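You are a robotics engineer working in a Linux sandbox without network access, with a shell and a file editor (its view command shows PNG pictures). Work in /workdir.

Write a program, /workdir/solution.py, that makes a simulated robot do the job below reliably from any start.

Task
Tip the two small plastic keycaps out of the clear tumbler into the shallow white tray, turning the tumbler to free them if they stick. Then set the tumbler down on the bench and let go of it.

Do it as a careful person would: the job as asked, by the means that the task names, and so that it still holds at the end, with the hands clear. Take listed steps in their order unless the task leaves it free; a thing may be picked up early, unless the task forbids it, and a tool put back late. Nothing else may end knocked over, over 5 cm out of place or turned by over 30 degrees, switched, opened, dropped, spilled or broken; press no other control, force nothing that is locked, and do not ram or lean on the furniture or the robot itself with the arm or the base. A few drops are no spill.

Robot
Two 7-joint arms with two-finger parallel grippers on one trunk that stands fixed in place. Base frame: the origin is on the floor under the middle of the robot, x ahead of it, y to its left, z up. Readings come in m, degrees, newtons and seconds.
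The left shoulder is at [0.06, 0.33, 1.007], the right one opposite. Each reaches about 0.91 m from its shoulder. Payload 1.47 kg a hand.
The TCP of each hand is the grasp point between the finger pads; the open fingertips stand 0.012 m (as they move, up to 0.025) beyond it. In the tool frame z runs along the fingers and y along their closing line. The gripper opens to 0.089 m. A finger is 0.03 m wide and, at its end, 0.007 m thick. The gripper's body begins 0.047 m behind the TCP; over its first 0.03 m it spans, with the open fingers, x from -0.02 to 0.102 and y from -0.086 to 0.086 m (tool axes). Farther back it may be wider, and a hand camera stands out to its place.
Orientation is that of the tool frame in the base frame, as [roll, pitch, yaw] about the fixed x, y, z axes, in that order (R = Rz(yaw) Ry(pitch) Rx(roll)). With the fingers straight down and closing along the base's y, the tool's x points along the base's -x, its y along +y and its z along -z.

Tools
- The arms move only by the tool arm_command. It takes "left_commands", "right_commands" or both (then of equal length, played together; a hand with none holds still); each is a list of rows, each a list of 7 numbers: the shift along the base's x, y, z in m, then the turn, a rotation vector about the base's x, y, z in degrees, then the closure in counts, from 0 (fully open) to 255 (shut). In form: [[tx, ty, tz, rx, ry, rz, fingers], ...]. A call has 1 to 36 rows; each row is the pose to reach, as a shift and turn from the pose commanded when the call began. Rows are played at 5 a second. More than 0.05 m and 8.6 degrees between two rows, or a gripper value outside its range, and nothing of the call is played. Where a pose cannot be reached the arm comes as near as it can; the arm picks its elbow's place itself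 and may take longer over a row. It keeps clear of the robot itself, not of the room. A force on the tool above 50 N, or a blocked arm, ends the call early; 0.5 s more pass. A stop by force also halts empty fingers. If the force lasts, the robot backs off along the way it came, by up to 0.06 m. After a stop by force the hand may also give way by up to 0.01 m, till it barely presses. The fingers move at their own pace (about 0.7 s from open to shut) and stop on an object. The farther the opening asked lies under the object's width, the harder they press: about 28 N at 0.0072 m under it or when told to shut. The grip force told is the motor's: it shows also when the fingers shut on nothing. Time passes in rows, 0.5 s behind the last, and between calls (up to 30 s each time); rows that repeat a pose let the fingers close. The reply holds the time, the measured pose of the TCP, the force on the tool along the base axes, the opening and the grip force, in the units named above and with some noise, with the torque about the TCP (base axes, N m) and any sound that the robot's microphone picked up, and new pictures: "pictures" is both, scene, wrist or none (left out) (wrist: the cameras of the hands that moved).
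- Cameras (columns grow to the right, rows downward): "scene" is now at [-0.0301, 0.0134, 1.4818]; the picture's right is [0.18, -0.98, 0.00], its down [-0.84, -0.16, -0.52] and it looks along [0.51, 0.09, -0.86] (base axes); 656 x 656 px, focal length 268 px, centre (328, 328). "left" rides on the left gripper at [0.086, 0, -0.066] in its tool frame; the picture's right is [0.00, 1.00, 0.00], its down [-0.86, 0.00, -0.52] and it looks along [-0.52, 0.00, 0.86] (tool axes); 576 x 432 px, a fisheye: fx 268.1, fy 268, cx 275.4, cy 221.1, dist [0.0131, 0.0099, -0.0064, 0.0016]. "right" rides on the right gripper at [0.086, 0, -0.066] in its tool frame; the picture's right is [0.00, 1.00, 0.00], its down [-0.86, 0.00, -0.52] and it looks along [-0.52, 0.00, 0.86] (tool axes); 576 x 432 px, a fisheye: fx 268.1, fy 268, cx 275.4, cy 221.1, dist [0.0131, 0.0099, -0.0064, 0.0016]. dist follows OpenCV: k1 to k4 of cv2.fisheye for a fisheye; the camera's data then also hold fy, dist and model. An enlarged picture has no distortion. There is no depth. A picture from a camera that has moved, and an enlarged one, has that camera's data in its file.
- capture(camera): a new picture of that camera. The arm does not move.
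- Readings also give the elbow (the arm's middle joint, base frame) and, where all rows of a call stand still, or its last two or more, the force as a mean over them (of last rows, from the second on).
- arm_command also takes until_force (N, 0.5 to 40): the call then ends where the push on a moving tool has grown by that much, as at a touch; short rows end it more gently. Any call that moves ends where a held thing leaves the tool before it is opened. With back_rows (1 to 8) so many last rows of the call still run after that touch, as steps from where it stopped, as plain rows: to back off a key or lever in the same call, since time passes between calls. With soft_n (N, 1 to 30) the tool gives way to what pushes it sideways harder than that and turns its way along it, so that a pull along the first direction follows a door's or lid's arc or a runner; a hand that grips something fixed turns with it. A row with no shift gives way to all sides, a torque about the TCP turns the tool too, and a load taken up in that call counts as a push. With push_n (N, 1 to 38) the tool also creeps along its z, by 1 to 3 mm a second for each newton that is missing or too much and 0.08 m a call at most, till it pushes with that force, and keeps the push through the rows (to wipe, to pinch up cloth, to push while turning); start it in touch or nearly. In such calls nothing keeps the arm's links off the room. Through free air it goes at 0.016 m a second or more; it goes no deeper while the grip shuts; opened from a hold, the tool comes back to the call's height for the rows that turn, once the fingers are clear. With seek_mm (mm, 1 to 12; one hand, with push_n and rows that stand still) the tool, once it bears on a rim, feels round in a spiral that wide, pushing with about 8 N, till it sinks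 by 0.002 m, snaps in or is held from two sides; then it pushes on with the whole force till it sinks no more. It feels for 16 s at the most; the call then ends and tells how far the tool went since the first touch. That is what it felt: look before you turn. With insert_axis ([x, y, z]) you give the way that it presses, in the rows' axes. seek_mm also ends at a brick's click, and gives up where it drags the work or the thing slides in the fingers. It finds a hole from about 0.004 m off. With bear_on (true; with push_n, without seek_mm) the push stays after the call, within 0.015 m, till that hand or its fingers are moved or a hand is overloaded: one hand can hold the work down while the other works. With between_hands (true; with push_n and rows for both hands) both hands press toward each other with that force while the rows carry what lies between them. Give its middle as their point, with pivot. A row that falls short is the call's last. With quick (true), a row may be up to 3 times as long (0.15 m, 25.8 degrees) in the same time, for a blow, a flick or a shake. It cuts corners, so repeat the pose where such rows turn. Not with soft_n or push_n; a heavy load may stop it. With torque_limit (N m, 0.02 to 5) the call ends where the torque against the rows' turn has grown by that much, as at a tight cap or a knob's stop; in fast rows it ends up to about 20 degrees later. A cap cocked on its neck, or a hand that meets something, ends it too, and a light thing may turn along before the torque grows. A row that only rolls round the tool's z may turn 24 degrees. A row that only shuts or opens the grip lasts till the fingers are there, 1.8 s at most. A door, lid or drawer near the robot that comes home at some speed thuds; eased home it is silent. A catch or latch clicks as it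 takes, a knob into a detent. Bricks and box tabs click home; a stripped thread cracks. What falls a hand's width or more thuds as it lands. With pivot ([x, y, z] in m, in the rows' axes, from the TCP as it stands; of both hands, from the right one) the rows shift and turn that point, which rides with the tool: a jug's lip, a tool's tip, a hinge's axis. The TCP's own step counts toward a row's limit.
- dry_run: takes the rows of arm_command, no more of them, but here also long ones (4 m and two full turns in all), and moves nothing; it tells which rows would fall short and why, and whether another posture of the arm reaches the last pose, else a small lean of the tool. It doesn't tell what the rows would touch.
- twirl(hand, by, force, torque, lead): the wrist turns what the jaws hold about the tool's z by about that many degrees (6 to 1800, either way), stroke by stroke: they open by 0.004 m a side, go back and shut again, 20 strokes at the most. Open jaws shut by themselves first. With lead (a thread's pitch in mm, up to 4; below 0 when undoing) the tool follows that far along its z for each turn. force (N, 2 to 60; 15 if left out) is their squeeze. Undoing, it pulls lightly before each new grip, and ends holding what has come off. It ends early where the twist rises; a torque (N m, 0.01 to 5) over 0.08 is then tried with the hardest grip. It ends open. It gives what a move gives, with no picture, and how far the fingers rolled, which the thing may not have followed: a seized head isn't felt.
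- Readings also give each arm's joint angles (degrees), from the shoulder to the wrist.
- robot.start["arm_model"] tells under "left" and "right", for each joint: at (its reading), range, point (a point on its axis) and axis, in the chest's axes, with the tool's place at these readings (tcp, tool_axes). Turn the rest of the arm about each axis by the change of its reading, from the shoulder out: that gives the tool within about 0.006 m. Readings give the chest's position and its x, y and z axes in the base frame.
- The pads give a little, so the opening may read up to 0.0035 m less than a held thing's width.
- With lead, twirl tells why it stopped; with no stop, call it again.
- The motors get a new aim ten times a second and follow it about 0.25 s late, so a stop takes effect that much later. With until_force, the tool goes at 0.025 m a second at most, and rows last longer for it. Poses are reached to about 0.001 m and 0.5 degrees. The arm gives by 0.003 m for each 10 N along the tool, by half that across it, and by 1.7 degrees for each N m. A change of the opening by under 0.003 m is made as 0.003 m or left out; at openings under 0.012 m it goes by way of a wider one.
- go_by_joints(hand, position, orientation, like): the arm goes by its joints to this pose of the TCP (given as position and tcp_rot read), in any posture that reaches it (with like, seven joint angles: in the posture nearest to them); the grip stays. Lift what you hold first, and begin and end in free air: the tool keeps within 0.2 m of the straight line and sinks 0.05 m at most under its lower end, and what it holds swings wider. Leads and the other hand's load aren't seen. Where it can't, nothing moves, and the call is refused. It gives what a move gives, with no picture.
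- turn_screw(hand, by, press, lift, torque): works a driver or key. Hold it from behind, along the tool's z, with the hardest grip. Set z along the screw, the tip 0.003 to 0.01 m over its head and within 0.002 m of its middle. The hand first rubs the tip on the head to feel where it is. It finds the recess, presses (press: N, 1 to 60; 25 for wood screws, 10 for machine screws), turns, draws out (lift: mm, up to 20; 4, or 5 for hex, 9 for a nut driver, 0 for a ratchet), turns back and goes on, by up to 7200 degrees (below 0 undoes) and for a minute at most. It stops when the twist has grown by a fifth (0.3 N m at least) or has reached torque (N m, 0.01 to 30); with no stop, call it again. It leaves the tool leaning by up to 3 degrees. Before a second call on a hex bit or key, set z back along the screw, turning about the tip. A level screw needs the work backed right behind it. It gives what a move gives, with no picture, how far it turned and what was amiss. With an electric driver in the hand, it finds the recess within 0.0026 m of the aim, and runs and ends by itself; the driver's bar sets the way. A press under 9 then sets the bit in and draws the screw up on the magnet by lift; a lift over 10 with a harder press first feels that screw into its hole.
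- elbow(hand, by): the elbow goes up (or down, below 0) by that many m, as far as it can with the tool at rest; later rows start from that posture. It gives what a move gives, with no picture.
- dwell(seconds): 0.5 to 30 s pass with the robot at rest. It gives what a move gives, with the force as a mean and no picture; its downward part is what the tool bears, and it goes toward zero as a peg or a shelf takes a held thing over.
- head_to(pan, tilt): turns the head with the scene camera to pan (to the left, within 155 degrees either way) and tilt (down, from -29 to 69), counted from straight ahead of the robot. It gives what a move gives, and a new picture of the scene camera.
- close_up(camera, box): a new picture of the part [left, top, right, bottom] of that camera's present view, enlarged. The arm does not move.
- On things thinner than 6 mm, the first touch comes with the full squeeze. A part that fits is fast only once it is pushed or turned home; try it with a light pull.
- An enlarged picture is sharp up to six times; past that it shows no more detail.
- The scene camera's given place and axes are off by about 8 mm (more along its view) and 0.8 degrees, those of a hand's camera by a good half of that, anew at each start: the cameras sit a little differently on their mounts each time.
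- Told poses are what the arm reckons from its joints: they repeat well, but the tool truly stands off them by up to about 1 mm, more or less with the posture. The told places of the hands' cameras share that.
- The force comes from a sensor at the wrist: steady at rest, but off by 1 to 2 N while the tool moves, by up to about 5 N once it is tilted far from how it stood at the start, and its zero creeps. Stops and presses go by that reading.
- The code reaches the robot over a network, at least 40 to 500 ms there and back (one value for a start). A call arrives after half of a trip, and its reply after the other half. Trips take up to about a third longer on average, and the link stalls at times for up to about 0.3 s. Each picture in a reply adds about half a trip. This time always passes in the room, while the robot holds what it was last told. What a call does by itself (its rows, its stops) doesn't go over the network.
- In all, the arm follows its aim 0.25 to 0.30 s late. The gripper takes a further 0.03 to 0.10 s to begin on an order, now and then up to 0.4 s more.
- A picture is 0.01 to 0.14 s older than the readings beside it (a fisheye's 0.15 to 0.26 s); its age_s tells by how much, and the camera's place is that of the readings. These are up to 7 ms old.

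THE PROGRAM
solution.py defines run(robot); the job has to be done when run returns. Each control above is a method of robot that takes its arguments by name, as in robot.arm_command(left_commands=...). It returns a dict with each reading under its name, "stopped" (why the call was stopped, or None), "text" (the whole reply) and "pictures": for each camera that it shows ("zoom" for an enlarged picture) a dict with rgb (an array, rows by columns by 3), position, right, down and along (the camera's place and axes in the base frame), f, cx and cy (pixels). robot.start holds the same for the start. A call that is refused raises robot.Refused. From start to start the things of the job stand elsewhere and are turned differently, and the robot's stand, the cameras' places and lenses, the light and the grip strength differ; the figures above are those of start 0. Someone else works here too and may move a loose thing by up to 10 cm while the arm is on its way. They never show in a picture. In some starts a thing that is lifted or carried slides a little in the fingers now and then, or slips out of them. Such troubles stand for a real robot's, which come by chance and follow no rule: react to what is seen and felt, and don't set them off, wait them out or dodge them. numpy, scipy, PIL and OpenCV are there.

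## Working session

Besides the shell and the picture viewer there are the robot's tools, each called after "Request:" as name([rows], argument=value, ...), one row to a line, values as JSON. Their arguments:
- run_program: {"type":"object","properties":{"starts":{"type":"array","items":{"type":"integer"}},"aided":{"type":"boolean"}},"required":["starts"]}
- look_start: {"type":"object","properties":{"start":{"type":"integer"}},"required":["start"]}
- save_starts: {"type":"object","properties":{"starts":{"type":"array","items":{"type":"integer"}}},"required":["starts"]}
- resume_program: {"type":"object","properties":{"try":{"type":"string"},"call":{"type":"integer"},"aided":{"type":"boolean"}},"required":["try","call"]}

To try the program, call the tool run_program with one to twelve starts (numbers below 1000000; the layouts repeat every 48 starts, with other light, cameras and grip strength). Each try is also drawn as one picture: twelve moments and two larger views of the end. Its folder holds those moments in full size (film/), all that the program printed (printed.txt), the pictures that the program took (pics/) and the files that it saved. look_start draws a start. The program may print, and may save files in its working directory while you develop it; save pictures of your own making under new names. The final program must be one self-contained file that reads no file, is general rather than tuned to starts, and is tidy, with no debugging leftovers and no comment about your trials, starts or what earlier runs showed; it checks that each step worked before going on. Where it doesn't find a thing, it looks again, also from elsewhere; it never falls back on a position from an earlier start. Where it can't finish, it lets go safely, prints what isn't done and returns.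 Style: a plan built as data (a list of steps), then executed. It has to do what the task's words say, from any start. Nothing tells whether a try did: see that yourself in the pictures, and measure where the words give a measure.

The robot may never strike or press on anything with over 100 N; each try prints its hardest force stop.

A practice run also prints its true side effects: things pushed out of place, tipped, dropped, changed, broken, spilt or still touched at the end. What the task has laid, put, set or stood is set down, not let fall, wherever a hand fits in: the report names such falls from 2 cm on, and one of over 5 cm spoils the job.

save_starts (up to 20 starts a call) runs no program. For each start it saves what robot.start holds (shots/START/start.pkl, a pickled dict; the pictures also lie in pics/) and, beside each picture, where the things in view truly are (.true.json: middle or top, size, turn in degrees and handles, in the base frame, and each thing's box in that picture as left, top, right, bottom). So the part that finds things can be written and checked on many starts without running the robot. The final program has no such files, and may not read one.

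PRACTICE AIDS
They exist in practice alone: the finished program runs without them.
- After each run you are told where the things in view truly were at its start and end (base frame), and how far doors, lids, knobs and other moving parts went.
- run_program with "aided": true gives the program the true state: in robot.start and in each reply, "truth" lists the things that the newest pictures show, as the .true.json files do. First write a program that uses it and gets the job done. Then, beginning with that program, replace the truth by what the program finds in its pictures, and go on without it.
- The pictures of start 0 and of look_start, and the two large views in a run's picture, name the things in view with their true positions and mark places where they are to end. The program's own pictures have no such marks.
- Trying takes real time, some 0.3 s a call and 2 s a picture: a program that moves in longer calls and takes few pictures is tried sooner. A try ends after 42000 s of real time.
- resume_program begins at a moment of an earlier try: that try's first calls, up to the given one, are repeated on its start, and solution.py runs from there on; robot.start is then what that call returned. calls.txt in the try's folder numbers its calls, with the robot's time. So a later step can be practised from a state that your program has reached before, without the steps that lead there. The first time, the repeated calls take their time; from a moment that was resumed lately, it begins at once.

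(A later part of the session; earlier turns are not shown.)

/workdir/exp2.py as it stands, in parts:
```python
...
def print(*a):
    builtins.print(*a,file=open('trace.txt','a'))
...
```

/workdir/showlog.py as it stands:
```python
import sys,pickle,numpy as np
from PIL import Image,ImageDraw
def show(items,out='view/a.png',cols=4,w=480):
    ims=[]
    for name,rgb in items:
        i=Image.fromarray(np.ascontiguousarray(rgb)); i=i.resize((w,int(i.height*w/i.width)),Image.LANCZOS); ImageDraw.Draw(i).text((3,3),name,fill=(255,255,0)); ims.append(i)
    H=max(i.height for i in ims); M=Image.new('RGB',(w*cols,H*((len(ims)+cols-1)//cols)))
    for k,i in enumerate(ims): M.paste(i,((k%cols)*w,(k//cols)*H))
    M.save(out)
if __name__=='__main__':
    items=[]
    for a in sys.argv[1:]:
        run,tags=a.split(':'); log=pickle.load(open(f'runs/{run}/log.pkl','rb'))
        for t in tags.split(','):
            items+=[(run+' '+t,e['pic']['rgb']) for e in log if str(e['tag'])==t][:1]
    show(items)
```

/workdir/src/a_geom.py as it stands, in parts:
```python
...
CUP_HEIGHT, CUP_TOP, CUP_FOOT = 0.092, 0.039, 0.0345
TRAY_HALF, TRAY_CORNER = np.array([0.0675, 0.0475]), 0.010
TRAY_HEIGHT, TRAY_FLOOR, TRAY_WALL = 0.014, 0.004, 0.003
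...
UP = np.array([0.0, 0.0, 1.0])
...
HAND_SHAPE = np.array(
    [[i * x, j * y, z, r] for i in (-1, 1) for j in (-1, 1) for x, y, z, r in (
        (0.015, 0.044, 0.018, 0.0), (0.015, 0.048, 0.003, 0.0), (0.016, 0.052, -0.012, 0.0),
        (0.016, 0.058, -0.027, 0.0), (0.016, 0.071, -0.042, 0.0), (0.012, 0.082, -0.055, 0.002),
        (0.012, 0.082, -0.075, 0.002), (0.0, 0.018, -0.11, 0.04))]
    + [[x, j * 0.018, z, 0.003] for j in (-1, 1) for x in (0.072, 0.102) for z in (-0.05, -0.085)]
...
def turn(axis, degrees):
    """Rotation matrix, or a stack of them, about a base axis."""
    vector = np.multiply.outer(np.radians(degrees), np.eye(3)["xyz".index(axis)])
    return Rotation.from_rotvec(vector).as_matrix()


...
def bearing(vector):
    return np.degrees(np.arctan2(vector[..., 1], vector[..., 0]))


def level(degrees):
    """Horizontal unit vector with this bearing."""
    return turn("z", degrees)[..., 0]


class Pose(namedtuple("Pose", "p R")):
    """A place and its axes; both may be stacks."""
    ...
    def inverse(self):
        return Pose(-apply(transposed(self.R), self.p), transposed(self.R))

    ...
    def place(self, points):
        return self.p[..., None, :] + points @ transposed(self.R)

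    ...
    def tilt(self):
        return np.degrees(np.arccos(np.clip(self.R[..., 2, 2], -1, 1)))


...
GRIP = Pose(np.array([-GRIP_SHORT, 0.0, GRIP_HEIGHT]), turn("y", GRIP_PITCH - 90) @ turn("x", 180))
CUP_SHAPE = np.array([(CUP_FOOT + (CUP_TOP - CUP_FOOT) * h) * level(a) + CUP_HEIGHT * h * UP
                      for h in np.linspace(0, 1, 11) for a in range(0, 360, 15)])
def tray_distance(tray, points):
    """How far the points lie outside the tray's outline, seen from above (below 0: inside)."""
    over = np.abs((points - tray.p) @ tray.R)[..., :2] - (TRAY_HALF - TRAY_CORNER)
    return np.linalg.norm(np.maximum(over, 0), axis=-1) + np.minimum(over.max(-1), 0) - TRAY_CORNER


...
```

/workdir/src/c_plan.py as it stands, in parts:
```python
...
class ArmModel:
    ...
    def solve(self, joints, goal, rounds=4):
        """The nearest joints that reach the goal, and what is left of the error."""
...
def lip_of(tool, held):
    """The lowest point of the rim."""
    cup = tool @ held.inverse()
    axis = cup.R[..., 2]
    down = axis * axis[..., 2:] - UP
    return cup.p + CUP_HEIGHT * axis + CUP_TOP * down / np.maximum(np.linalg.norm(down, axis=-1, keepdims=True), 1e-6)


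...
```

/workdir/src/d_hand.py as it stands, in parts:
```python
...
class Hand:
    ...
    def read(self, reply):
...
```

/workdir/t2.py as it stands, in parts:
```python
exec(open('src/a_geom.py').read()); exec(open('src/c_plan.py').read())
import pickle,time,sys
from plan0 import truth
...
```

View /workdir/view/a.png

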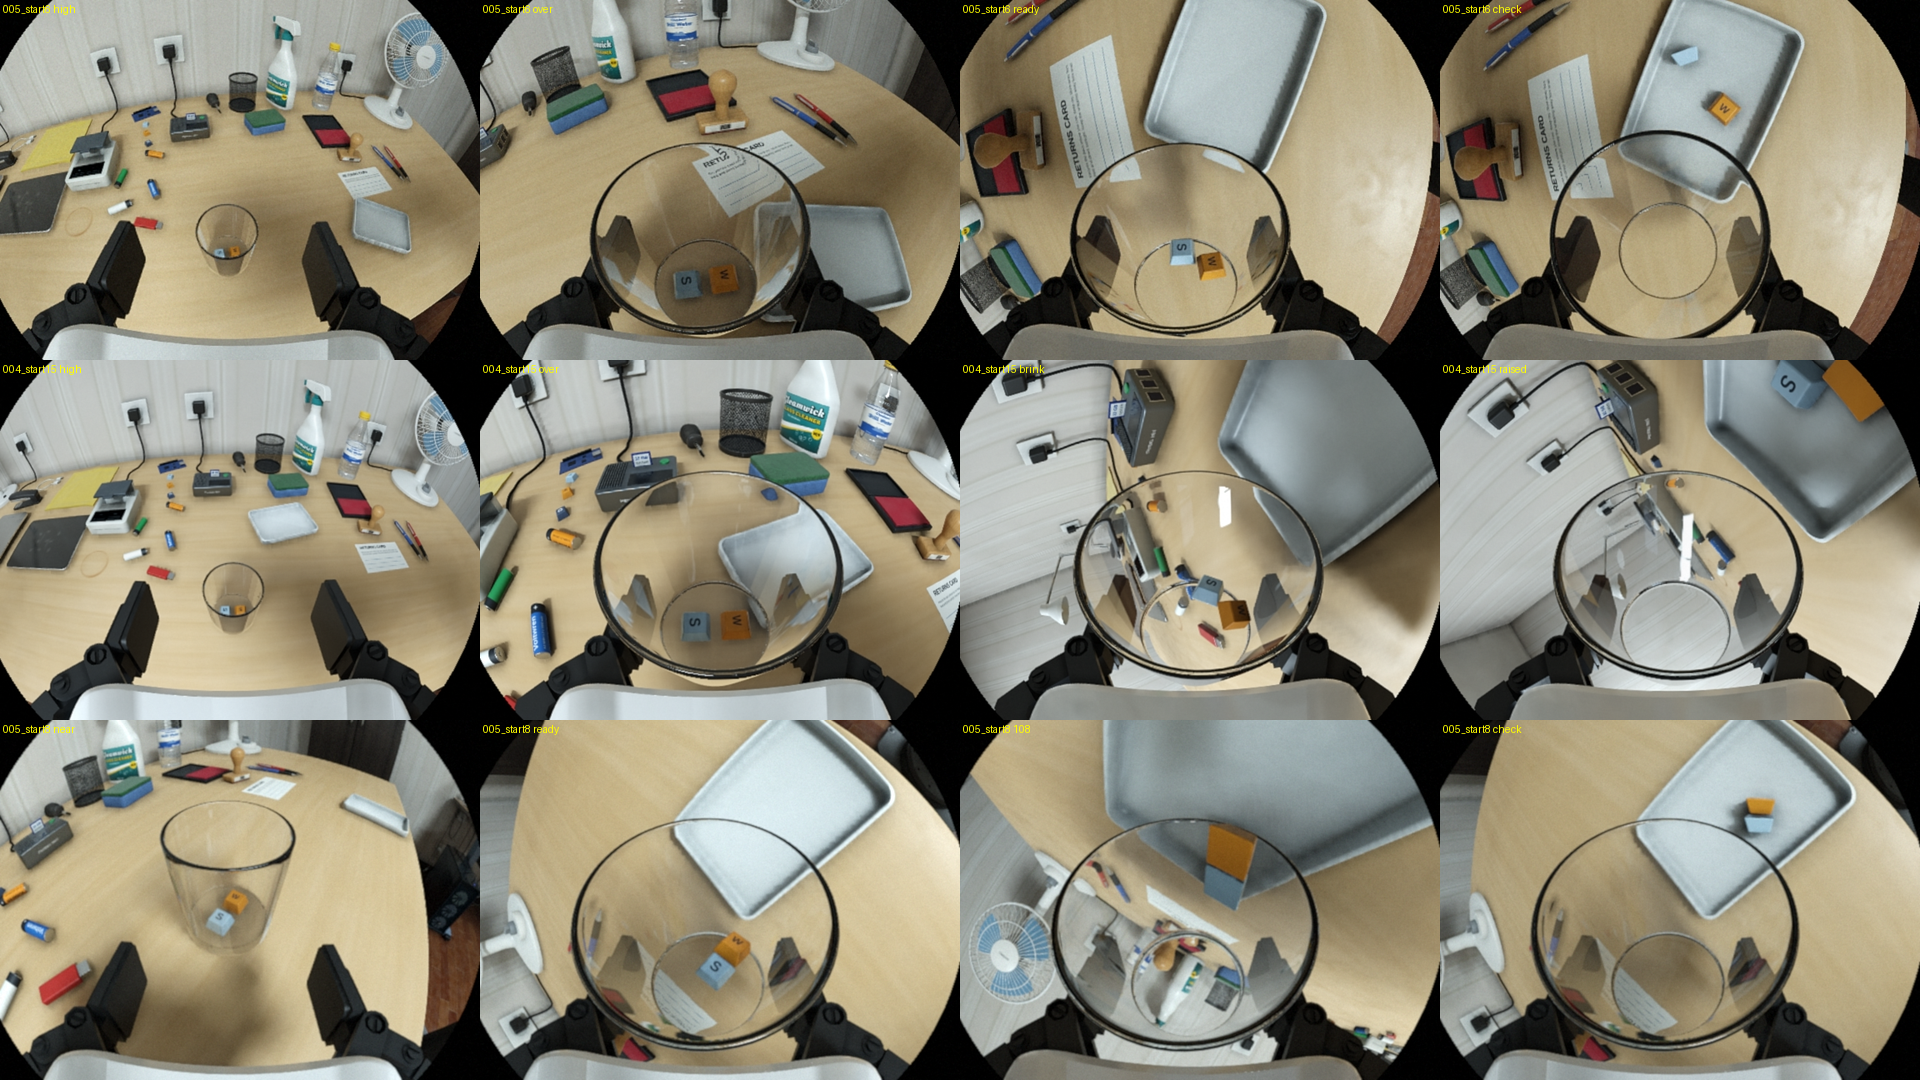

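```bash
cd /workdir; cat > src/b_view.py <<'E'

# ---------------------------------------------------------------- pictures

class View:
    """A picture with its camera. A mount is the camera's offset from its given place: shift and turn."""

    def __init__(self, picture, tool=None):
        self.rgb = picture["rgb"].astype(np.float32)
        self.tool = tool
        self.camera = Pose(np.array(picture["position"], float),
                           np.array([picture["right"], picture["down"], picture["along"]], float).T)
        self.focal = np.array([picture["f"], picture.get("fy", picture["f"])])
        self.centre = np.array([picture["cx"], picture["cy"]])
        self.dist = picture["dist"] if picture.get("model") == "fisheye" else None
        self.mount = np.zeros(6)
        self.grey = self.rgb.mean(2)
        smooth = cv2.GaussianBlur(self.rgb, (0, 0), 0.7) + 4
        self.blueness = np.log(smooth[..., 2] / smooth[..., 0])

    def project(self, points, mount=None):
        mount = self.mount if mount is None else mount
        camera = self.camera @ Pose(mount[:3], Rotation.from_rotvec(mount[3:]).as_matrix())
        local = (points - camera.p) @ camera.R
        if self.dist is None:
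            return local[..., :2] / np.maximum(local[..., 2:], 1e-3) * self.focal + self.centre
        off = np.maximum(np.linalg.norm(local[..., :2], axis=-1, keepdims=True), 1e-9)
        angle = np.minimum(np.arctan2(off, local[..., 2:]), 1.6)
        bent = angle * (1 + sum(k * angle ** (2 * n + 2) for n, k in enumerate(self.dist)))
        return local[..., :2] / off * bent * self.focal + self.centre

    @staticmethod
    def sample(image, pixels):
        """The image at a two-dimensional array of pixels; 0 outside it."""
        return cv2.remap(image.astype(np.float32, copy=False), pixels.astype(np.float32), None, cv2.INTER_LINEAR)

    def dark_lines(self, width):
        """How much darker each pixel is than both of its sides, for lines under this many pixels wide."""
        log = np.log(cv2.GaussianBlur(self.grey, (0, 0), 0.6) + 12)
        disc = cv2.getStructuringElement(cv2.MORPH_ELLIPSE, (width, width))
        return cv2.GaussianBlur(cv2.morphologyEx(log, cv2.MORPH_BLACKHAT, disc), (0, 0), width / 10)

E
cat > t3.py <<'E'
exec(open('src/a_geom.py').read()); exec(open('src/b_view.py').read())
import pickle
from showlog import show
items=[]
for run,tag,box in (('005_start6','near',(90,240,240,390)),('005_start6','near',(330,240,480,390)),('005_start8','near',(90,240,240,390)),('005_start8','near',(330,240,480,390)),('005_start8','ready',(220,0,520,300)),('004_start0','near',None)):
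    e=[e for e in pickle.load(open(f'runs/{run}/log.pkl','rb')) if e['tag']==tag][0]
    v=View(e['pic'],Pose(*e['pose'])); box=box or (130,60,430,360); k=660/(box[2]-box[0])
    im=np.clip(255*(e['pic']['rgb']/255.)**0.6,0,255).astype(np.uint8)
    im=cv2.resize(im[box[1]:box[3],box[0]:box[2]],(660,660),interpolation=cv2.INTER_CUBIC)
    pts=[]
    for s in(-1,1):
        w=s*e['width']/2
        pts+=[[x,w,.012] for x in np.linspace(-.015,.015,7)]+[[x,w,z] for x in(-.015,.015) for z in np.linspace(-.028,.012,9)]+[[.015,w+s*.007,.012]]
    P=v.tool.place(np.array(pts))
    for t in e['truth']:
        if t['name']=='tumbler' and t['tilt']==0: P=np.r_[P,np.array(t['centre'])+.046*UP+.039*level(np.arange(0,360,15)),np.array(t['centre'])-.046*UP+.034*level(np.arange(0,360,15))]
        if 'tray' in t['name']:
            T=Pose(np.array(t['centre']),turn('z',t['yaw'])); P=np.r_[P,T.place(np.array([[a*.0675,b*.0475,z] for a in np.linspace(-1,1,9) for b in np.linspace(-1,1,9) if max(abs(a),abs(b))==1 for z in(-.007,.007)]))]
    for u in v.project(P): cv2.circle(im,tuple(((u-box[:2]+.5)*k).astype(int).tolist()),2,(255,0,0),-1)
    items.append((run+tag,im))
show(items,cols=3,w=660)
E
python3 t3.py
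```

```text
(no output)
```

View /workdir/view/a.png

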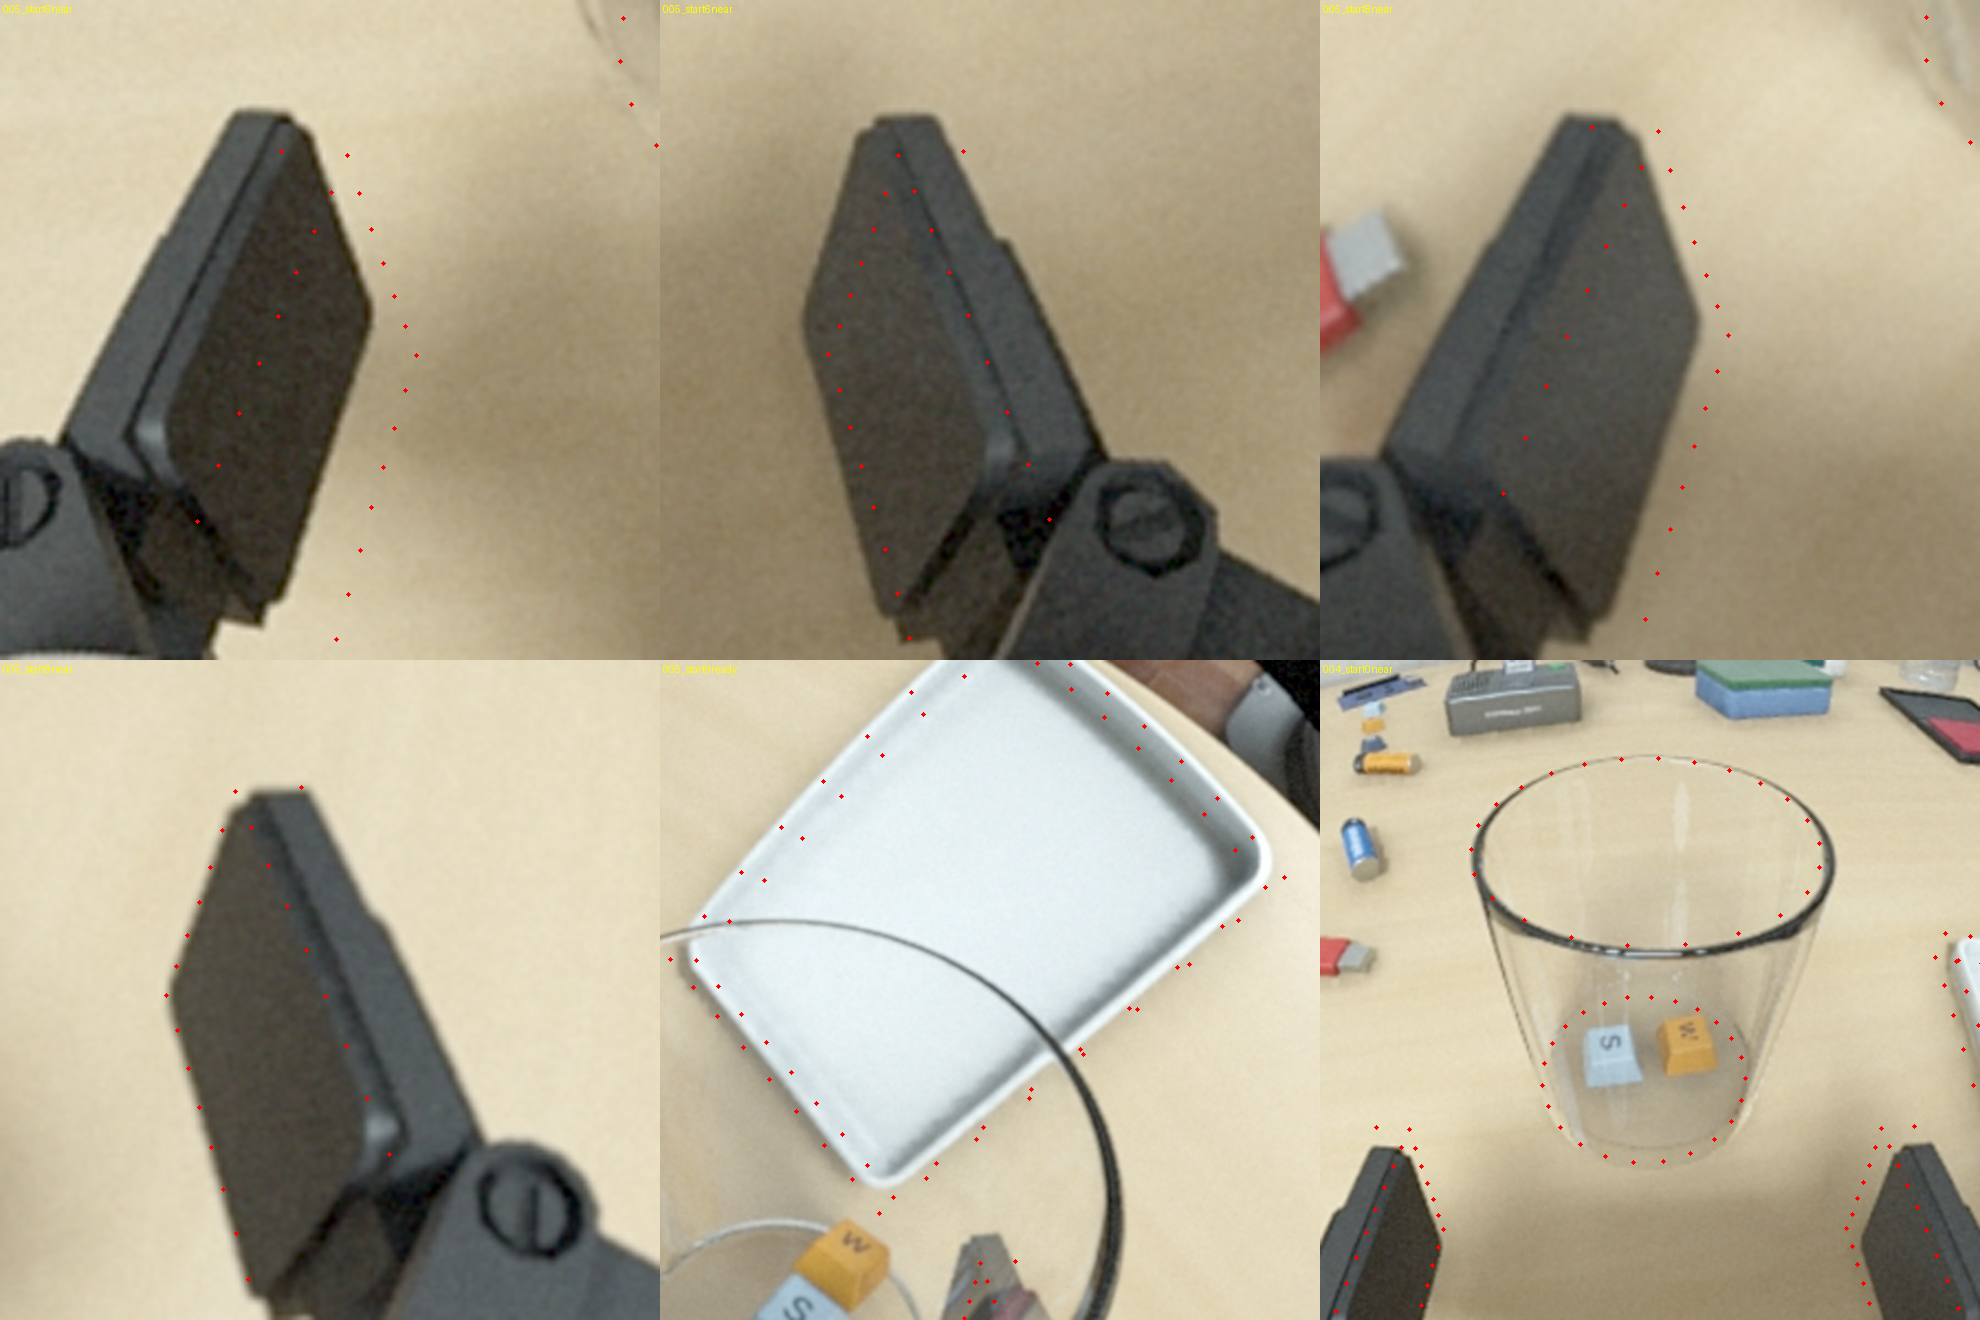

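```bash
cd /workdir; cat >> src/b_view.py <<'E'
    def paleness(self):
        """Blueness of what is bright: high on the white tray, low on the wood."""
        return cv2.GaussianBlur(self.blueness * (self.grey > 45) - 0.5 * (self.grey <= 45), (0, 0), 0.6)

    def clear(self, *blocks):
        """Mask of the pixels that show the room, less the outlines of the given point sets."""
        mask = np.zeros(self.grey.shape, np.uint8)
        mask[4:-4, 4:-4] = 1
        if self.dist is not None:
            rows, columns = np.indices(mask.shape)
            mask[np.hypot(columns - self.centre[0], rows - self.centre[1]) > 1.04 * self.focal[0]] = 0
            mask[int(self.centre[1] + 0.62 * self.focal[1]):] = 0
        for points in blocks:
            hull = cv2.convexHull(self.project(points).round().astype(np.int32))
            cv2.fillConvexPoly(mask, hull, 0)
            cv2.polylines(mask, [hull], True, 0, 7)
        return mask

    def fingers(self):
        """The outlines of the two fingers of the hand that carries this camera."""
        if self.tool is None:
            return []
        shape = HAND_SHAPE[(HAND_SHAPE[:, 3] == 0) & (HAND_SHAPE[:, 1] > 0), :3]
        shape = np.r_[shape + [0, 0.007, 0], shape * [1, 0, 1] + [0, 0.042, 0]]
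        return [self.tool.place(shape * [1, side, 1]) for side in (-1, 1)]

    def from_above(self, image, middle, half, cell):
        """The image laid out on a level square round the middle, and the place of each cell."""
        steps = np.arange(-half, half + cell / 2, cell)
        places = middle + np.stack([*np.meshgrid(steps, steps), np.zeros((len(steps),) * 2)], axis=-1)
        return self.sample(image, self.project(places)), places


Fit = namedtuple("Fit", "values support seen")


def fit_outline(view, outline, guess, spread, image, least, reaches, mask, line=False):
    """Fit a model's outline to the image's lines, or to its steps down towards the outside.

    outline(values) gives pixels on the outline and pixels just ahead of them. The result holds the
    values, the share of the visible outline that the image bears out, and the share that is visible.
    """
    values, spread = np.array(guess, float), np.array(spread, float)
    for reach in reaches:
        pixels, ahead = outline(values)
        normal = (ahead - pixels)[:, ::-1] * [-1, 1]
        normal /= np.maximum(np.linalg.norm(normal, axis=1, keepdims=True), 1e-9)
        steps = np.arange(-reach, reach + 0.1, 0.25)
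        probes = pixels[:, None] + steps[:, None] * normal[:, None]
        response = view.sample(image, probes) if line else view.sample(image, probes - normal[:, None]) - view.sample(image, probes + normal[:, None])
        response = response * (view.sample(mask, probes) > 0.99)
        best = np.argmax(response * (1 - 0.4 * (steps / reach) ** 2), axis=1)
        visible = view.sample(mask, pixels[None])[0] > 0.99
        found = visible & (response[np.arange(len(best)), best] > least)
        target = pixels + steps[best, None] * normal

        def misses(trial):
            return ((outline(trial)[0] - target) * normal).sum(1)

        for _ in range(3):
            miss = misses(values)
            slopes = np.array([(misses(values + 0.01 * step) - miss) / 0.01 for step in np.diag(spread)]).T
            weight = 0.25 * found / (1 + (miss / max(reach / 4, 0.8)) ** 2) ** 2
            pull = slopes.T @ (weight * miss) + (values - guess) / spread
            values -= spread * np.linalg.solve(slopes.T @ (weight[:, None] * slopes) + np.eye(len(values)), pull)
    return Fit(values, (found & (np.abs(misses(values)) < 1.6)).sum() / max(visible.sum(), 1), visible.mean())


def fit_mount(view, width):
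    """Where the hand's camera truly sits, from the edges of the open fingers in its picture."""
    corners = np.array([[0.015, 0.0065, 0.012], [0.015, 0.003, 0.012], [0.011, 0, 0.012], [-0.012, 0, 0.012],
                        [-0.015, 0, 0.008], [-0.015, 0, -0.022]]) + [0, width / 2, 0]
    edges = [np.linspace(a, b, n) for a, b, n in zip(corners[::2], corners[1::2], (8, 20, 20))]
    points = np.concatenate(edges)
    ahead = np.concatenate([edge + 0.01 * (edge[-1] - edge[0]) for edge in edges])
    points, ahead = np.r_[points, ahead * [1, -1, 1]], np.r_[ahead, points * [1, -1, 1]]
    both = view.tool.place(np.array([points, ahead]))
    darkness = -np.minimum(cv2.GaussianBlur(view.grey, (0, 0), 0.8), 130)
    return fit_outline(view, lambda mount: view.project(both, mount), np.zeros(6), [0.004] * 3 + [0.006] * 3,
                       darkness, 8, (24, 24, 12, 6, 3), np.ones_like(darkness))


RIM_LINE = 0.0385
RIM = np.array([RIM_LINE * level(np.arange(0, 360, 3) + ahead) + CUP_HEIGHT * UP for ahead in (0, 1)])


def fit_standing_cup(view, cup, spread):
    """The middle of the upright tumbler's foot, from the dark line of its rim."""
    return fit_outline(view, lambda foot: view.project(foot + RIM), cup, spread, view.dark_lines(11), 0.04,
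                       (12, 8, 4, 3), view.clear(*view.fingers()), line=True)


def fit_held_cup(view, held):
    """The tool's pose in the frame of the tumbler between its fingers, and the fit."""
    def cup(values):
        shift = Pose(values[..., :3], Rotation.from_rotvec(values[..., 3:]).as_matrix())
        return shift @ held.inverse()

    lines = view.dark_lines(15)
    grid = np.stack(np.meshgrid(np.arange(-0.03, 0.0121, 0.003), 0, np.arange(-0.012, 0.0151, 0.003), 0,
                                np.radians(np.arange(-32, 32.1, 4)), 0), axis=-1).reshape(-1, 6)
    blurred = cv2.GaussianBlur(np.minimum(lines, 0.3), (0, 0), 3)
    guess = grid[np.argmax(view.sample(blurred, view.project((view.tool @ cup(grid)).place(RIM[0, ::2]))).mean(1))]
    fit = fit_outline(view, lambda values: view.project((view.tool @ cup(values)).place(RIM)), guess,
                      (0.01, 0.001, 0.01, 0.02, 0.2, 0.02), lines, 0.05, (14, 8, 5, 4), view.clear(), line=True)
    return cup(fit.values).inverse(), fit


def tray_outline():
    """Points round the tray's upper edge, and the outward direction at each."""
    inner, points, outward = TRAY_HALF - TRAY_CORNER, [], []
    for quarter, signs in enumerate(((1, 1), (-1, 1), (-1, -1), (1, -1))):
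        corner, last = np.r_[inner * signs, 0], np.r_[inner * (signs[1], -signs[0]), 0]
        count = int(np.linalg.norm(corner - last) / 0.004)
        points += [*np.linspace(last, corner, count), corner, corner]
        outward += [level(90 * quarter + angle) for angle in [0] * count + [30, 60]]
    return np.array(points) + TRAY_CORNER * np.array(outward), np.array(outward)


TRAY_EDGE, TRAY_OUTWARD = tray_outline()
TRAY_FLARE = 0.0


def fit_tray(view, tray, spread, reaches, blocks=()):
    """The tray's pose from its outline against the wood, and the fit."""
    def pose(values):
        return Pose(values[:3], turn("z", values[3]))

    eye = (view.camera.p - tray.p) @ tray.R - TRAY_EDGE - TRAY_HEIGHT * UP
    facing = (eye * (TRAY_HEIGHT * TRAY_OUTWARD - TRAY_FLARE * UP)).sum(1, keepdims=True) > 0
    edge = TRAY_EDGE + np.where(facing, -TRAY_FLARE * TRAY_OUTWARD, TRAY_HEIGHT * UP)
    both = np.array([edge, edge + 0.0005 * np.cross(UP, TRAY_OUTWARD)])
    fit = fit_outline(view, lambda values: view.project(pose(values).place(both)), np.r_[tray.p, bearing(tray.R[:, 0])],
                      spread, view.paleness(), 0.07, reaches, view.clear(*view.fingers(), *blocks))
    return pose(fit.values), fit

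E
cat > t4.py <<'E'
exec(open('src/a_geom.py').read()); exec(open('src/b_view.py').read())
import pickle,glob,sys,time
np.set_printoptions(precision=1,suppress=True,linewidth=200)
exec(' '.join(sys.argv[1:]))
A={}
for f in sorted(glob.glob('runs/00[45]_*/log.pkl')):
    log=pickle.load(open(f,'rb')); T={}; mount=None; held=GRIP; out=f.split('/')[1][4:]
    for e in log:
        for t in e['truth']: T[t['name']]=t
        if not e['side']: continue
        v=View(e['pic'],Pose(*e['pose'])); tag=e['tag']
        cup=np.array(T['tumbler']['centre'])-.046*UP; tray=Pose(np.array(T['weighing tray']['centre'])-.007*UP,turn('z',T['weighing tray']['yaw']))
        if tag in('high','near'):
            m=fit_mount(v,e['width']); mount=m.values; out+=f" m{mount[:3]*1e3}{np.degrees(mount[3:])} {m.support:.2f}"
            A.setdefault('mount'+tag,[]).append(np.r_[mount[:3]*1e3,np.degrees(mount[3:]),m.support*10])
        v.mount=mount
        if tag in('high','near','at'):
            r=fit_standing_cup(v,cup+[.001,-.001,0],(.02,.02,.02)); A.setdefault('cup'+tag,[]).append(np.r_[(r.values-cup)*1e3@Pose(*e['pose']).R,(r.values-cup)[2]*1e3,r.support*10,r.seen*10])
        if tag in('shut','lifted','over','ready','brink',102,'check','back'):
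            held,r=fit_held_cup(v,held); c=v.tool@held.inverse()
            A.setdefault('held'+str(tag),[]).append(np.r_[(c.p+.046*c.R[:,2]-T['tumbler']['centre'])@v.tool.R*1e3,c.tilt()-T['tumbler']['tilt'],r.support*10,r.seen*10])
        if tag in('high','ready','brink','check'):
            p,r=fit_tray(v,tray,(.02,.02,.01,10),(12,8,4,3),[(v.tool@held.inverse()).place(CUP_SHAPE)] if tag!='high' else [])
            if r.seen>.2: A.setdefault('tray'+tag,[]).append(np.r_[(p.p-tray.p)*1e3,bearing(p.R[:,0]@tray.R),r.support*10,r.seen*10])
    if len(sys.argv)==1: print(out)
for k,a in A.items(): a=np.array(a); print(k.ljust(11),len(a),'mean',a.mean(0),'sd',a.std(0),'min',a.min(0)[-2:])
E
time python3 t4.py
```

```text
start0 m[-1.6 -1.8  4.3][0.1 0.  0.1] 1.00 m[-1.3 -2.3  4.7][0.1 0.  0.1] 1.00
start15 m[-3.6  2.6 -1.9][-0.   0.   0.2] 1.00 m[-3.8  2.3 -2.2][-0.   0.   0.3] 1.00
start2 m[ 0.4  4.9 -1.5][-0.1 -0.  -0.1] 1.00 m[ 0.2  4.9 -2.3][-0.1 -0.  -0.1] 1.00
start7 m[ 1.   1.5 -5. ][-0.  -0.  -0.1] 0.97 m[ 1.   1.2 -5.1][-0.  -0.  -0.1] 1.00
start1 m[ 0.3  1.1 -5.9][-0.  -0.  -0.1] 1.00 m[ 0.1  0.7 -6.4][-0.  -0.  -0.1] 1.00
start10 m[-2.8 -4.2 -2.1][ 0. -0. -0.] 1.00 m[-2.1 -4.5 -2.1][ 0.1 -0.   0. ] 1.00
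start3 m[7.1 1.8 2.4][0.  0.2 0.2] 1.00 m[7.  2.  2.2][-0.   0.2  0.2] 1.00
start4 m[-1.7 -4.3 -4. ][0.  0.  0.1] 0.99 m[-1.6 -4.4 -4.2][ 0.  -0.   0.1] 1.00
start5 m[ 2.6  2.6 -4. ][-0.   0.  -0.1] 1.00 m[ 2.7  2.4 -4.2][-0.  -0.  -0.2] 1.00
start6 m[4.4 3.6 0.9][-0.   0.1 -0.1] 1.00 m[4.1 4.1 0.8][-0.  0. -0.] 1.00
start8 m[1.  1.6 3.2][-0.  -0.1 -0.3] 0.95 m[1.3 1.6 3.6][ 0.  -0.1 -0.3] 0.95
start9 m[1.5 3.3 9.6][ 0.  -0.  -0.3] 1.00 m[1.4 3.5 9.3][ 0.  -0.  -0.2] 1.00
mounthigh   12 mean [ 0.7  1.1 -0.4 -0.   0.  -0.   9.9] sd [2.9 2.8 4.4 0.  0.1 0.2 0.2] min [-0.3  9.5]
cuphigh     12 mean [ 0.9  0.   0.4  0.8 10.  10. ] sd [0.9 0.8 0.5 0.8 0.  0. ] min [10. 10.]
trayhigh    8 mean [ 2.7 -1.7  0.3 -0.1  9.9  7.4] sd [2.7 4.  3.  0.4 0.1 2.9] min [9.7 2.4]
mountnear   12 mean [ 0.8  1.  -0.5 -0.  -0.  -0.  10. ] sd [2.8 3.  4.5 0.  0.1 0.2 0.1] min [-0.3  9.5]
cupnear     12 mean [-0.1  0.4 -0.1 -0.1  9.8 10. ] sd [0.4 0.4 0.6 0.5 0.2 0. ] min [ 9.4 10. ]
cupat       12 mean [-0.1  0.2  1.6 -0.6  9.4  7.5] sd [0.7 0.5 1.  0.8 0.8 0.6] min [7.8 6.4]
heldshut    12 mean [-0.4 -0.   2.9  1.2  9.8  9.4] sd [0.4 0.4 0.6 0.4 0.3 0.6] min [9.  8.3]
heldlifted  12 mean [-0.4  0.1  2.7  1.1  9.9  9.4] sd [0.5 0.6 0.5 0.7 0.2 0.6] min [9.3 8.3]
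heldover    12 mean [-0.3  0.2  2.7  0.6  9.9  9.4] sd [0.6 0.5 0.6 1.1 0.2 0.6] min [9.4 8.3]
heldready   12 mean [-0.2 -0.1  2.8 -0.7  9.7  9.4] sd [0.9 0.8 0.9 0.4 0.4 0.5] min [8.7 8.5]
trayready   12 mean [ 0.3 -0.1 -1.2 -0.2 10.   5.2] sd [1.1 0.6 0.9 0.4 0.  0.7] min [10.   3.8]
heldbrink   12 mean [ 0.  -0.2  2.7 -0.8  9.7  9.4] sd [1.3 1.  0.8 0.5 0.4 0.6] min [8.9 8.3]
traybrink   12 mean [ 0.3 -0.  -1.7 -0.2  9.8  3.3] sd [1.1 0.7 1.  0.5 0.6 0.4] min [7.8 2.6]
held102     12 mean [-0.1 -0.2  2.7 -0.9  9.7  9.3] sd [1.1 0.8 1.  0.4 0.5 0.6] min [8.3 8.3]
heldcheck   12 mean [ 0.  -0.3  2.9 -0.8  9.9  9.3] sd [0.9 0.9 0.7 0.5 0.2 0.6] min [9.2 8.2]
traycheck   12 mean [ 0.5 -0.  -1.2 -0.4 10.   5.2] sd [1.1 0.9 0.9 0.4 0.  0.7] min [10.   3.8]
heldback    12 mean [-0.4 -0.1  2.5  0.4  9.9  9.4] sd [0.7 0.6 0.7 1.1 0.2 0.7] min [9.2 8.2]
real	0m5.109s
user	0m5.128s
sys	0m0.231s
```

```bash
cd /workdir; for cfg in "0.038,0.092" "0.038,0.091" "0.0375,0.091" "0.0378,0.0905"; do echo $cfg; python3 t4.py "r,h=$cfg;RIM=np.array([r*level(np.arange(0,360,3)+a)+h*UP for a in(0,1)])" | grep 'cupnear\|cuphigh\|heldlifted\|heldbrink' | cut -c1-110; done; for cfg in "0.002,0.010" "0.0,0.007"  "0.004,0.013"; do echo $cfg; python3 t4.py "TRAY_FLARE,TRAY_CORNER=$cfg;TRAY_EDGE,TRAY_OUTWARD=tray_outline()" | grep 'tray'| cut -c1-110; done
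```

```text
0.038,0.092
cuphigh     12 mean [ 3.4  0.1 -2.2  3.9 10.  10. ] sd [0.9 0.8 0.5 0.8 0.  0. ] min [10. 10.]
cupnear     12 mean [ 0.2  0.4 -1.8  0.8  9.8 10. ] sd [0.4 0.4 0.6 0.5 0.2 0. ] min [ 9.4 10. ]
heldlifted  12 mean [0.  0.1 2.  1.2 9.8 9.4] sd [0.5 0.6 0.5 0.7 0.4 0.6] min [8.8 8.3]
heldbrink   12 mean [ 0.5 -0.2  1.9 -0.8  9.7  9.4] sd [1.3 1.  0.8 0.5 0.4 0.6] min [8.9 8.3]
0.038,0.091
cuphigh     12 mean [ 4.4  0.1 -2.5  4.9 10.  10. ] sd [0.9 0.8 0.5 0.8 0.  0. ] min [10. 10.]
cupnear     12 mean [ 1.2  0.4 -2.2  1.8  9.8 10. ] sd [0.4 0.4 0.6 0.5 0.2 0. ] min [ 9.3 10. ]
heldlifted  12 mean [1.  0.1 1.7 1.2 9.8 9.4] sd [0.5 0.6 0.5 0.7 0.4 0.6] min [8.8 8.3]
heldbrink   12 mean [ 1.4 -0.2  1.6 -0.8  9.7  9.4] sd [1.3 0.9 0.8 0.5 0.4 0.6] min [8.9 8.3]
0.0375,0.091
cuphigh     12 mean [ 6.8  0.1 -5.2  8.1 10.  10. ] sd [0.8 0.8 0.5 0.8 0.  0. ] min [10. 10.]
cupnear     12 mean [ 1.6  0.4 -3.9  2.7  9.8 10. ] sd [0.4 0.4 0.5 0.5 0.2 0. ] min [ 9.4 10. ]
heldlifted  12 mean [1.4 0.1 0.9 1.3 9.9 9.4] sd [0.4 0.6 0.5 0.8 0.3 0.6] min [9.  8.3]
heldbrink   12 mean [ 1.9 -0.2  0.8 -0.9  9.5  9.4] sd [1.3 0.9 0.8 0.7 0.6 0.6] min [8.2 8.3]
0.0378,0.0905
cuphigh     12 mean [ 5.8  0.1 -3.7  6.7 10.  10. ] sd [0.9 0.8 0.5 0.8 0.  0. ] min [10. 10.]
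cupnear     12 mean [ 1.8  0.4 -3.   2.7  9.8 10. ] sd [0.4 0.4 0.6 0.5 0.2 0. ] min [ 9.4 10. ]
heldlifted  12 mean [1.6 0.1 1.2 1.2 9.8 9.4] sd [0.5 0.6 0.5 0.7 0.4 0.6] min [8.8 8.3]
heldbrink   12 mean [ 2.1 -0.2  1.1 -0.9  9.6  9.4] sd [1.3 0.9 0.8 0.6 0.6 0.6] min [8.4 8.3]
0.002,0.010
trayhigh    8 mean [ 0.9  1.4  2.8 -0.2  9.9  7.4] sd [1.3 2.5 2.2 0.4 0.2 2.9] min [9.6 2.5]
trayready   12 mean [ 0.3 -0.1 -1.2 -0.2 10.   5.2] sd [1.1 0.7 0.9 0.4 0.  0.8] min [10.   3.8]
traybrink   12 mean [ 0.3 -0.  -1.7 -0.2  9.8  3.3] sd [1.1 0.7 1.  0.5 0.6 0.4] min [7.8 2.6]
traycheck   12 mean [ 0.5 -0.1 -1.2 -0.4 10.   5.2] sd [1.1 0.9 1.  0.4 0.  0.7] min [10.   3.8]
0.0,0.007
trayhigh    8 mean [ 2.8 -1.7  0.2 -0.1  9.9  7.4] sd [2.9 4.  3.3 0.4 0.2 2.9] min [9.6 2.4]
trayready   12 mean [ 0.3 -0.2 -1.2 -0.2  9.8  5.1] sd [1.2 0.9 0.9 0.4 0.2 0.7] min [9.2 3.8]
traybrink   12 mean [ 0.2 -0.1 -1.7 -0.2  9.7  3.2] sd [1.2 0.7 1.1 0.5 0.7 0.4] min [7.4 2.4]
traycheck   12 mean [ 0.5 -0.1 -1.3 -0.4  9.8  5.1] sd [1.3 1.1 0.9 0.4 0.2 0.7] min [9.4 3.7]
0.004,0.013
trayhigh    8 mean [-0.6  4.5  5.7 -0.2  9.9  7.4] sd [1.9 1.7 3.  0.3 0.2 2.9] min [9.6 2.5]
trayready   12 mean [ 0.4 -0.1 -1.1 -0.2 10.   5.3] sd [1.  0.8 1.  0.4 0.  0.7] min [10.  4.]
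traybrink   12 mean [ 0.5  0.  -1.7 -0.2  9.8  3.4] sd [1.  1.1 1.1 0.4 0.6 0.5] min [7.7 2.7]
traycheck   12 mean [ 0.5 -0.  -1.1 -0.4 10.   5.3] sd [1.  1.1 1.  0.4 0.  0.7] min [10.  4.]
```

```bash
cd /workdir; python3 - <<'E'
import re
s=open('src/b_view.py').read()
s=s.replace('''RIM_LINE = 0.0385
RIM = np.array([RIM_LINE * level(np.arange(0, 360, 3) + ahead) + CUP_HEIGHT * UP for ahead in (0, 1)])
''','''def rim(radius):
    """Points round the dark line of the tumbler's rim, and points just ahead of them."""
    return np.array([radius * level(np.arange(0, 360, 3) + ahead) + CUP_HEIGHT * UP for ahead in (0, 1)])


# From close by, the line shows nearer to the inside of the glass.
RIM, RIM_CLOSE = rim(CUP_TOP - 0.0005), rim(CUP_TOP - 0.0016)
''').replace('place(RIM[0, ::2])','place(RIM_CLOSE[0, ::2])').replace('cup(values)).place(RIM))','cup(values)).place(RIM_CLOSE))')
s=s.replace('''TRAY_FLARE = 0.0
''','').replace('''    eye = (view.camera.p - tray.p) @ tray.R - TRAY_EDGE - TRAY_HEIGHT * UP
    facing = (eye * (TRAY_HEIGHT * TRAY_OUTWARD - TRAY_FLARE * UP)).sum(1, keepdims=True) > 0
    edge = TRAY_EDGE + np.where(facing, -TRAY_FLARE * TRAY_OUTWARD, TRAY_HEIGHT * UP)
''','''    facing = (((view.camera.p - tray.p) @ tray.R - TRAY_EDGE) * TRAY_OUTWARD).sum(1, keepdims=True) > 0
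    edge = TRAY_EDGE + np.where(facing, -0.001 * TRAY_OUTWARD, (TRAY_HEIGHT - 0.0013) * UP)
''')
s+='''
def peaks(score, count, apart):
    """Indices of the highest cells that are the highest within this many cells."""
    rows, columns = np.nonzero(score == ndimage.maximum_filter(score, 2 * apart + 1))
    order = np.argsort(-score[rows, columns])[:count]
    return list(zip(rows[order], columns[order]))


def find_tray(view, middle, half, blocks=()):
    """The tray's pose, searched for on the bench round the middle; None if it does not show."""
    cell = 0.003
    seen, places = view.from_above(view.clear(*view.fingers(), *blocks), middle + TRAY_HEIGHT / 2 * UP, half, cell)
    paleness, _ = view.from_above(view.paleness(), middle + TRAY_HEIGHT / 2 * UP, half, cell)
    seen = (seen > 0.99).astype(np.float32)
    if seen.sum() < 500:
        return None
    wood = np.percentile(paleness[seen > 0], 25)
    pale = np.clip((paleness - wood - 0.15) / 0.15, 0, 1) * seen
    steps = np.arange(-32, 33) * cell
    patch = np.stack([*np.meshgrid(steps, steps), np.zeros((len(steps),) * 2)], axis=-1)
    yaws, scores = np.arange(0, 180, 7.5), []
    for yaw in yaws:
        distance = tray_distance(Pose(np.zeros(3), turn("z", yaw)), patch)
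        score = 0
        for sign, zone in ((0.4, distance < -0.003), (0.6, abs(distance + 0.008) < 0.005), (-1, abs(distance - 0.011) < 0.005)):
            total, share = (cv2.filter2D(image, -1, zone / zone.sum(), borderType=cv2.BORDER_CONSTANT) for image in (pale, seen))
            score = score + sign * total / np.maximum(share, 0.4 if sign > 0 else 0.1)
        scores.append(score)
    best, yaw = np.max(scores, axis=0), yaws[np.argmax(scores, axis=0)]
    for index in peaks(best, 3, 10):
        if best[index] > 0.6:
            guess = Pose(places[index] - TRAY_HEIGHT / 2 * UP, turn("z", yaw[index]))
            tray, fit = fit_tray(view, guess, (0.01, 0.01, 0.003, 6), (12, 8, 4, 3), blocks)
            if fit.support > 0.8 and fit.seen > 0.3 and abs(tray.p[2] - middle[2]) < 0.03:
                return tray
    return None


def find_cups(view, middle, half):
    """Where a rim of the tumbler's size and height shows round the middle: the feet, best first."""
    cell = 0.0015
    lines, places = view.from_above(np.minimum(view.dark_lines(11), 0.15) * view.clear(*view.fingers()),
                                    middle + CUP_HEIGHT * UP, half, cell)
    steps = np.arange(-36, 37) * cell
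    off = np.hypot(*np.meshgrid(steps, steps)) - CUP_TOP
    ring, beside = np.exp(-(off / 0.002) ** 2), np.exp(-((abs(off) - 0.007) / 0.003) ** 2)
    score = cv2.filter2D(lines, -1, ring / ring.sum() - beside / beside.sum(), borderType=cv2.BORDER_CONSTANT)
    fits = [fit_standing_cup(view, places[index] - CUP_HEIGHT * UP, (0.01, 0.01, 0.01))
            for index in peaks(score, 4, 12) if score[index] > 0.025]
    return [fit.values for fit in fits if fit.support > 0.7 and fit.seen > 0.5 and abs(fit.values[2] - middle[2]) < 0.03]

'''
open('src/b_view.py','w').write(s)
s=open('t4.py').read()
s=s.replace("c.tilt()-T['tumbler']['tilt'],","c.tilt()-T['tumbler']['tilt'],1e3*(lip_of(v.tool,held)[2]-(T['tumbler']['centre'][2]+.046*np.cos(np.radians(T['tumbler']['tilt']))-.039*np.sin(np.radians(T['tumbler']['tilt'])))),").replace("import pickle","exec(open('src/c_plan.py').read())\nimport pickle")
open('t4.py','w').write(s)
E
python3 t4.py "x=1" | grep 'held[lb1]\|tray' | cut -c1-130
cat > t5.py <<'E'
exec(open('src/a_geom.py').read()); exec(open('src/b_view.py').read())
import pickle,glob,sys,time
np.set_printoptions(precision=0,suppress=True,linewidth=200)
for f in sorted(glob.glob('runs/00[45]_*/log.pkl')):
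    log=pickle.load(open(f,'rb')); T={}; out=f.split('/')[1][4:]; mount=np.zeros(6)
    for e in log:
        for t in e['truth']: T[t['name']]=t
        tag=e['tag']
        if tag not in('zoom','high','near','ready','check','away'): continue
        v=View(e['pic'],e['pose'] and Pose(*e['pose']))
        cup=np.array(T['tumbler']['centre'])-.046*UP; tp=np.array(T['weighing tray']['centre'])-.007*UP
        if tag=='high': mount=fit_mount(v,e['width']).values
        v.mount=mount; out+=' |'+tag
        if tag in('zoom','high','near','away'):
            r=find_cups(v,*((np.array([.72,0,.74]),.42) if tag=='zoom' else (cup+[.03,.03,0],.18))); out+=' C'+''.join(str((x-cup)*1e3) for x in r)
        if tag in('zoom','high','ready','check'):
            bl=[(v.tool@fit_held_cup(v,GRIP)[0].inverse()).place(CUP_SHAPE)] if tag in('ready','check') else []
            r=find_tray(v,*((np.array([.72,0,.74]),.42) if tag=='zoom' else (tp+[.03,.03,0],.2)),bl); out+=' T'+(str((r.p-tp)*1e3) if r else '-')
    print(out.replace('.',''))
E
time python3 t5.py; python3 showlog.py 005_start6:zoom 004_start15:zoom 005_start8:zoom
```

```text
trayhigh    8 mean [ 1.4  0.8  3.4 -0.2  9.9  7.4] sd [1.5 2.5 2.6 0.5 0.2 2.9] min [9.6 2.5]
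heldlifted  12 mean [ 0.5  0.1  1.1  1.4 -0.8  9.7  9.4] sd [0.4 0.6 0.5 0.7 0.7 0.5 0.6] min [8.8 8.3]
trayready   12 mean [ 0.3 -0.1  0.2 -0.2 10.   5.1] sd [1.1 0.8 1.1 0.4 0.  0.7] min [10.   3.8]
heldbrink   12 mean [ 1.  -0.2  1.1 -1.  -0.2  9.5  9.4] sd [1.2 0.9 0.8 0.8 0.9 0.7 0.6] min [8.2 8.3]
traybrink   12 mean [ 0.3 -0.1 -0.5 -0.2  9.8  3.3] sd [1.1 0.6 1.  0.5 0.6 0.4] min [7.8 2.6]
held102     12 mean [ 0.9 -0.2  1.  -1.  -0.7  9.5  9.3] sd [1.  0.8 1.  0.6 0.8 0.6 0.6] min [8.3 8.3]
traycheck   12 mean [ 0.4 -0.1  0.2 -0.4 10.   5.1] sd [1.1 1.  1.2 0.4 0.  0.7] min [10.   3.7]
heldback    12 mean [ 0.6 -0.1  0.9  0.6 -0.1  9.9  9.4] sd [0.5 0.6 0.6 0.9 0.9 0.2 0.7] min [9.2 8.2]
start0 |zoom C[ 7  2 -0] T[13  2 -0] |high C[ 0 -0  2] T- |near C[-1  0  1][140 -68   0] |ready T[0 0 1] |check T[0 0 1] |away C[-1  1  1][138 -67   1]
start15 |zoom C[  1 -11  -1] T[  1 -12  -1] |high C[ 2 -0  2] T[7 1 2] |near C[-0 -0 -0][139 -75   0] |ready T[-0 -2  3] |check T[-2  6  3] |away C[0 0 1][139 -76   1]
start2 |zoom C[ 7 -2  3] T[15 -2  0] |high C[1 1 1] T- |near C[ 0 -0 -0][143 -97  -3] |ready T[ 0 -0 -0] |check T[ 1  0 -0] |away C[-1 -0  0][142 -96  -3]
start7 |zoom C[-5 -3 -1][ 397 -384   -3] T[-3 -5 -1] |high C[ 1  1 -1] T[1 0 1] |near C[ 0  0 -0] |ready T[ 1 -0  1] |check T[1 2 0] |away C[ 1  1 -1][166 -18   3]
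start1 |zoom C[2 1 5] T[7 1 1] |high C[ 1 -1 -0] T- |near C[ 0 -1 -1][136 -66   1] |ready T[-0 -0 -1] |check T[-0 -0 -1] |away C[ 0 -1 -1][137 -66   1]
start10 |zoom C[-9  8 -0] T[-5 10 -1] |high C[-1  1  1] T- |near C[-1 -1 -0] |ready T[ 0 -0 -0] |check T[ 1 -2 -1] |away C[-1 -1  0]
start3 |zoom C[13  3  8][ 358 -107   -1] T- |high C[ 1 -1  0] T[ 3 -2  2] |near C[ 1 -1 -1][135 -69  -1] |ready T[ 2 -0  1] |check T[ 2 -0  1] |away C[ 1 -0 -1][135 -69  -1]
start4 |zoom C[ 7 -2  9][ 353 -131   -2] T- |high C[-0 -1  0] T[ 2 -3  1] |near C[-1 -0 -1][144 -74   1] |ready T[213 -13   1] |check T[213 -13   1] |away C[-1  0 -1][142 -72   1]
start5 |zoom C[ 2 16  9] T[11 15  2] |high C[0 1 1] T- |near C[ 0  1 -0][ 149 -108   -3] |ready T[ 1  0 -1] |check T[ 1 -0 -1] |away C[ 0  1 -1][ 145 -108   -3]
start6 |zoom C[10 -3  6] T[17 -5  2] |high C[ 0 -1  1] T[ 2 -4  1] |near C[-0 -1 -0][135 -71  -0] |ready T[1 1 1] |check T[1 1 1] |away C[-1 -0  0][106 -63   1]
start8 |zoom C[-2 -3  6][ 403 -383    3] T[-1 -4  2] |high C[ 0 -1  0] T[-1 -7 -0] |near C[-1 -0 -1][156 -28  -0] |ready T[-1 -1 -0] |check T[-1 -1 -0] |away C[-0  0  0]
start9 |zoom C[-13  -4   5] T- |high C[ 1 -0  1] T- |near C[-0 -1  1][133 -64  -2] |ready T[ 8 -3 -1] |check T[ 8 -2 -1] |away C[-1 -0  1]
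real	0m13.641s
user	0m13.721s
sys	0m0.136s
```

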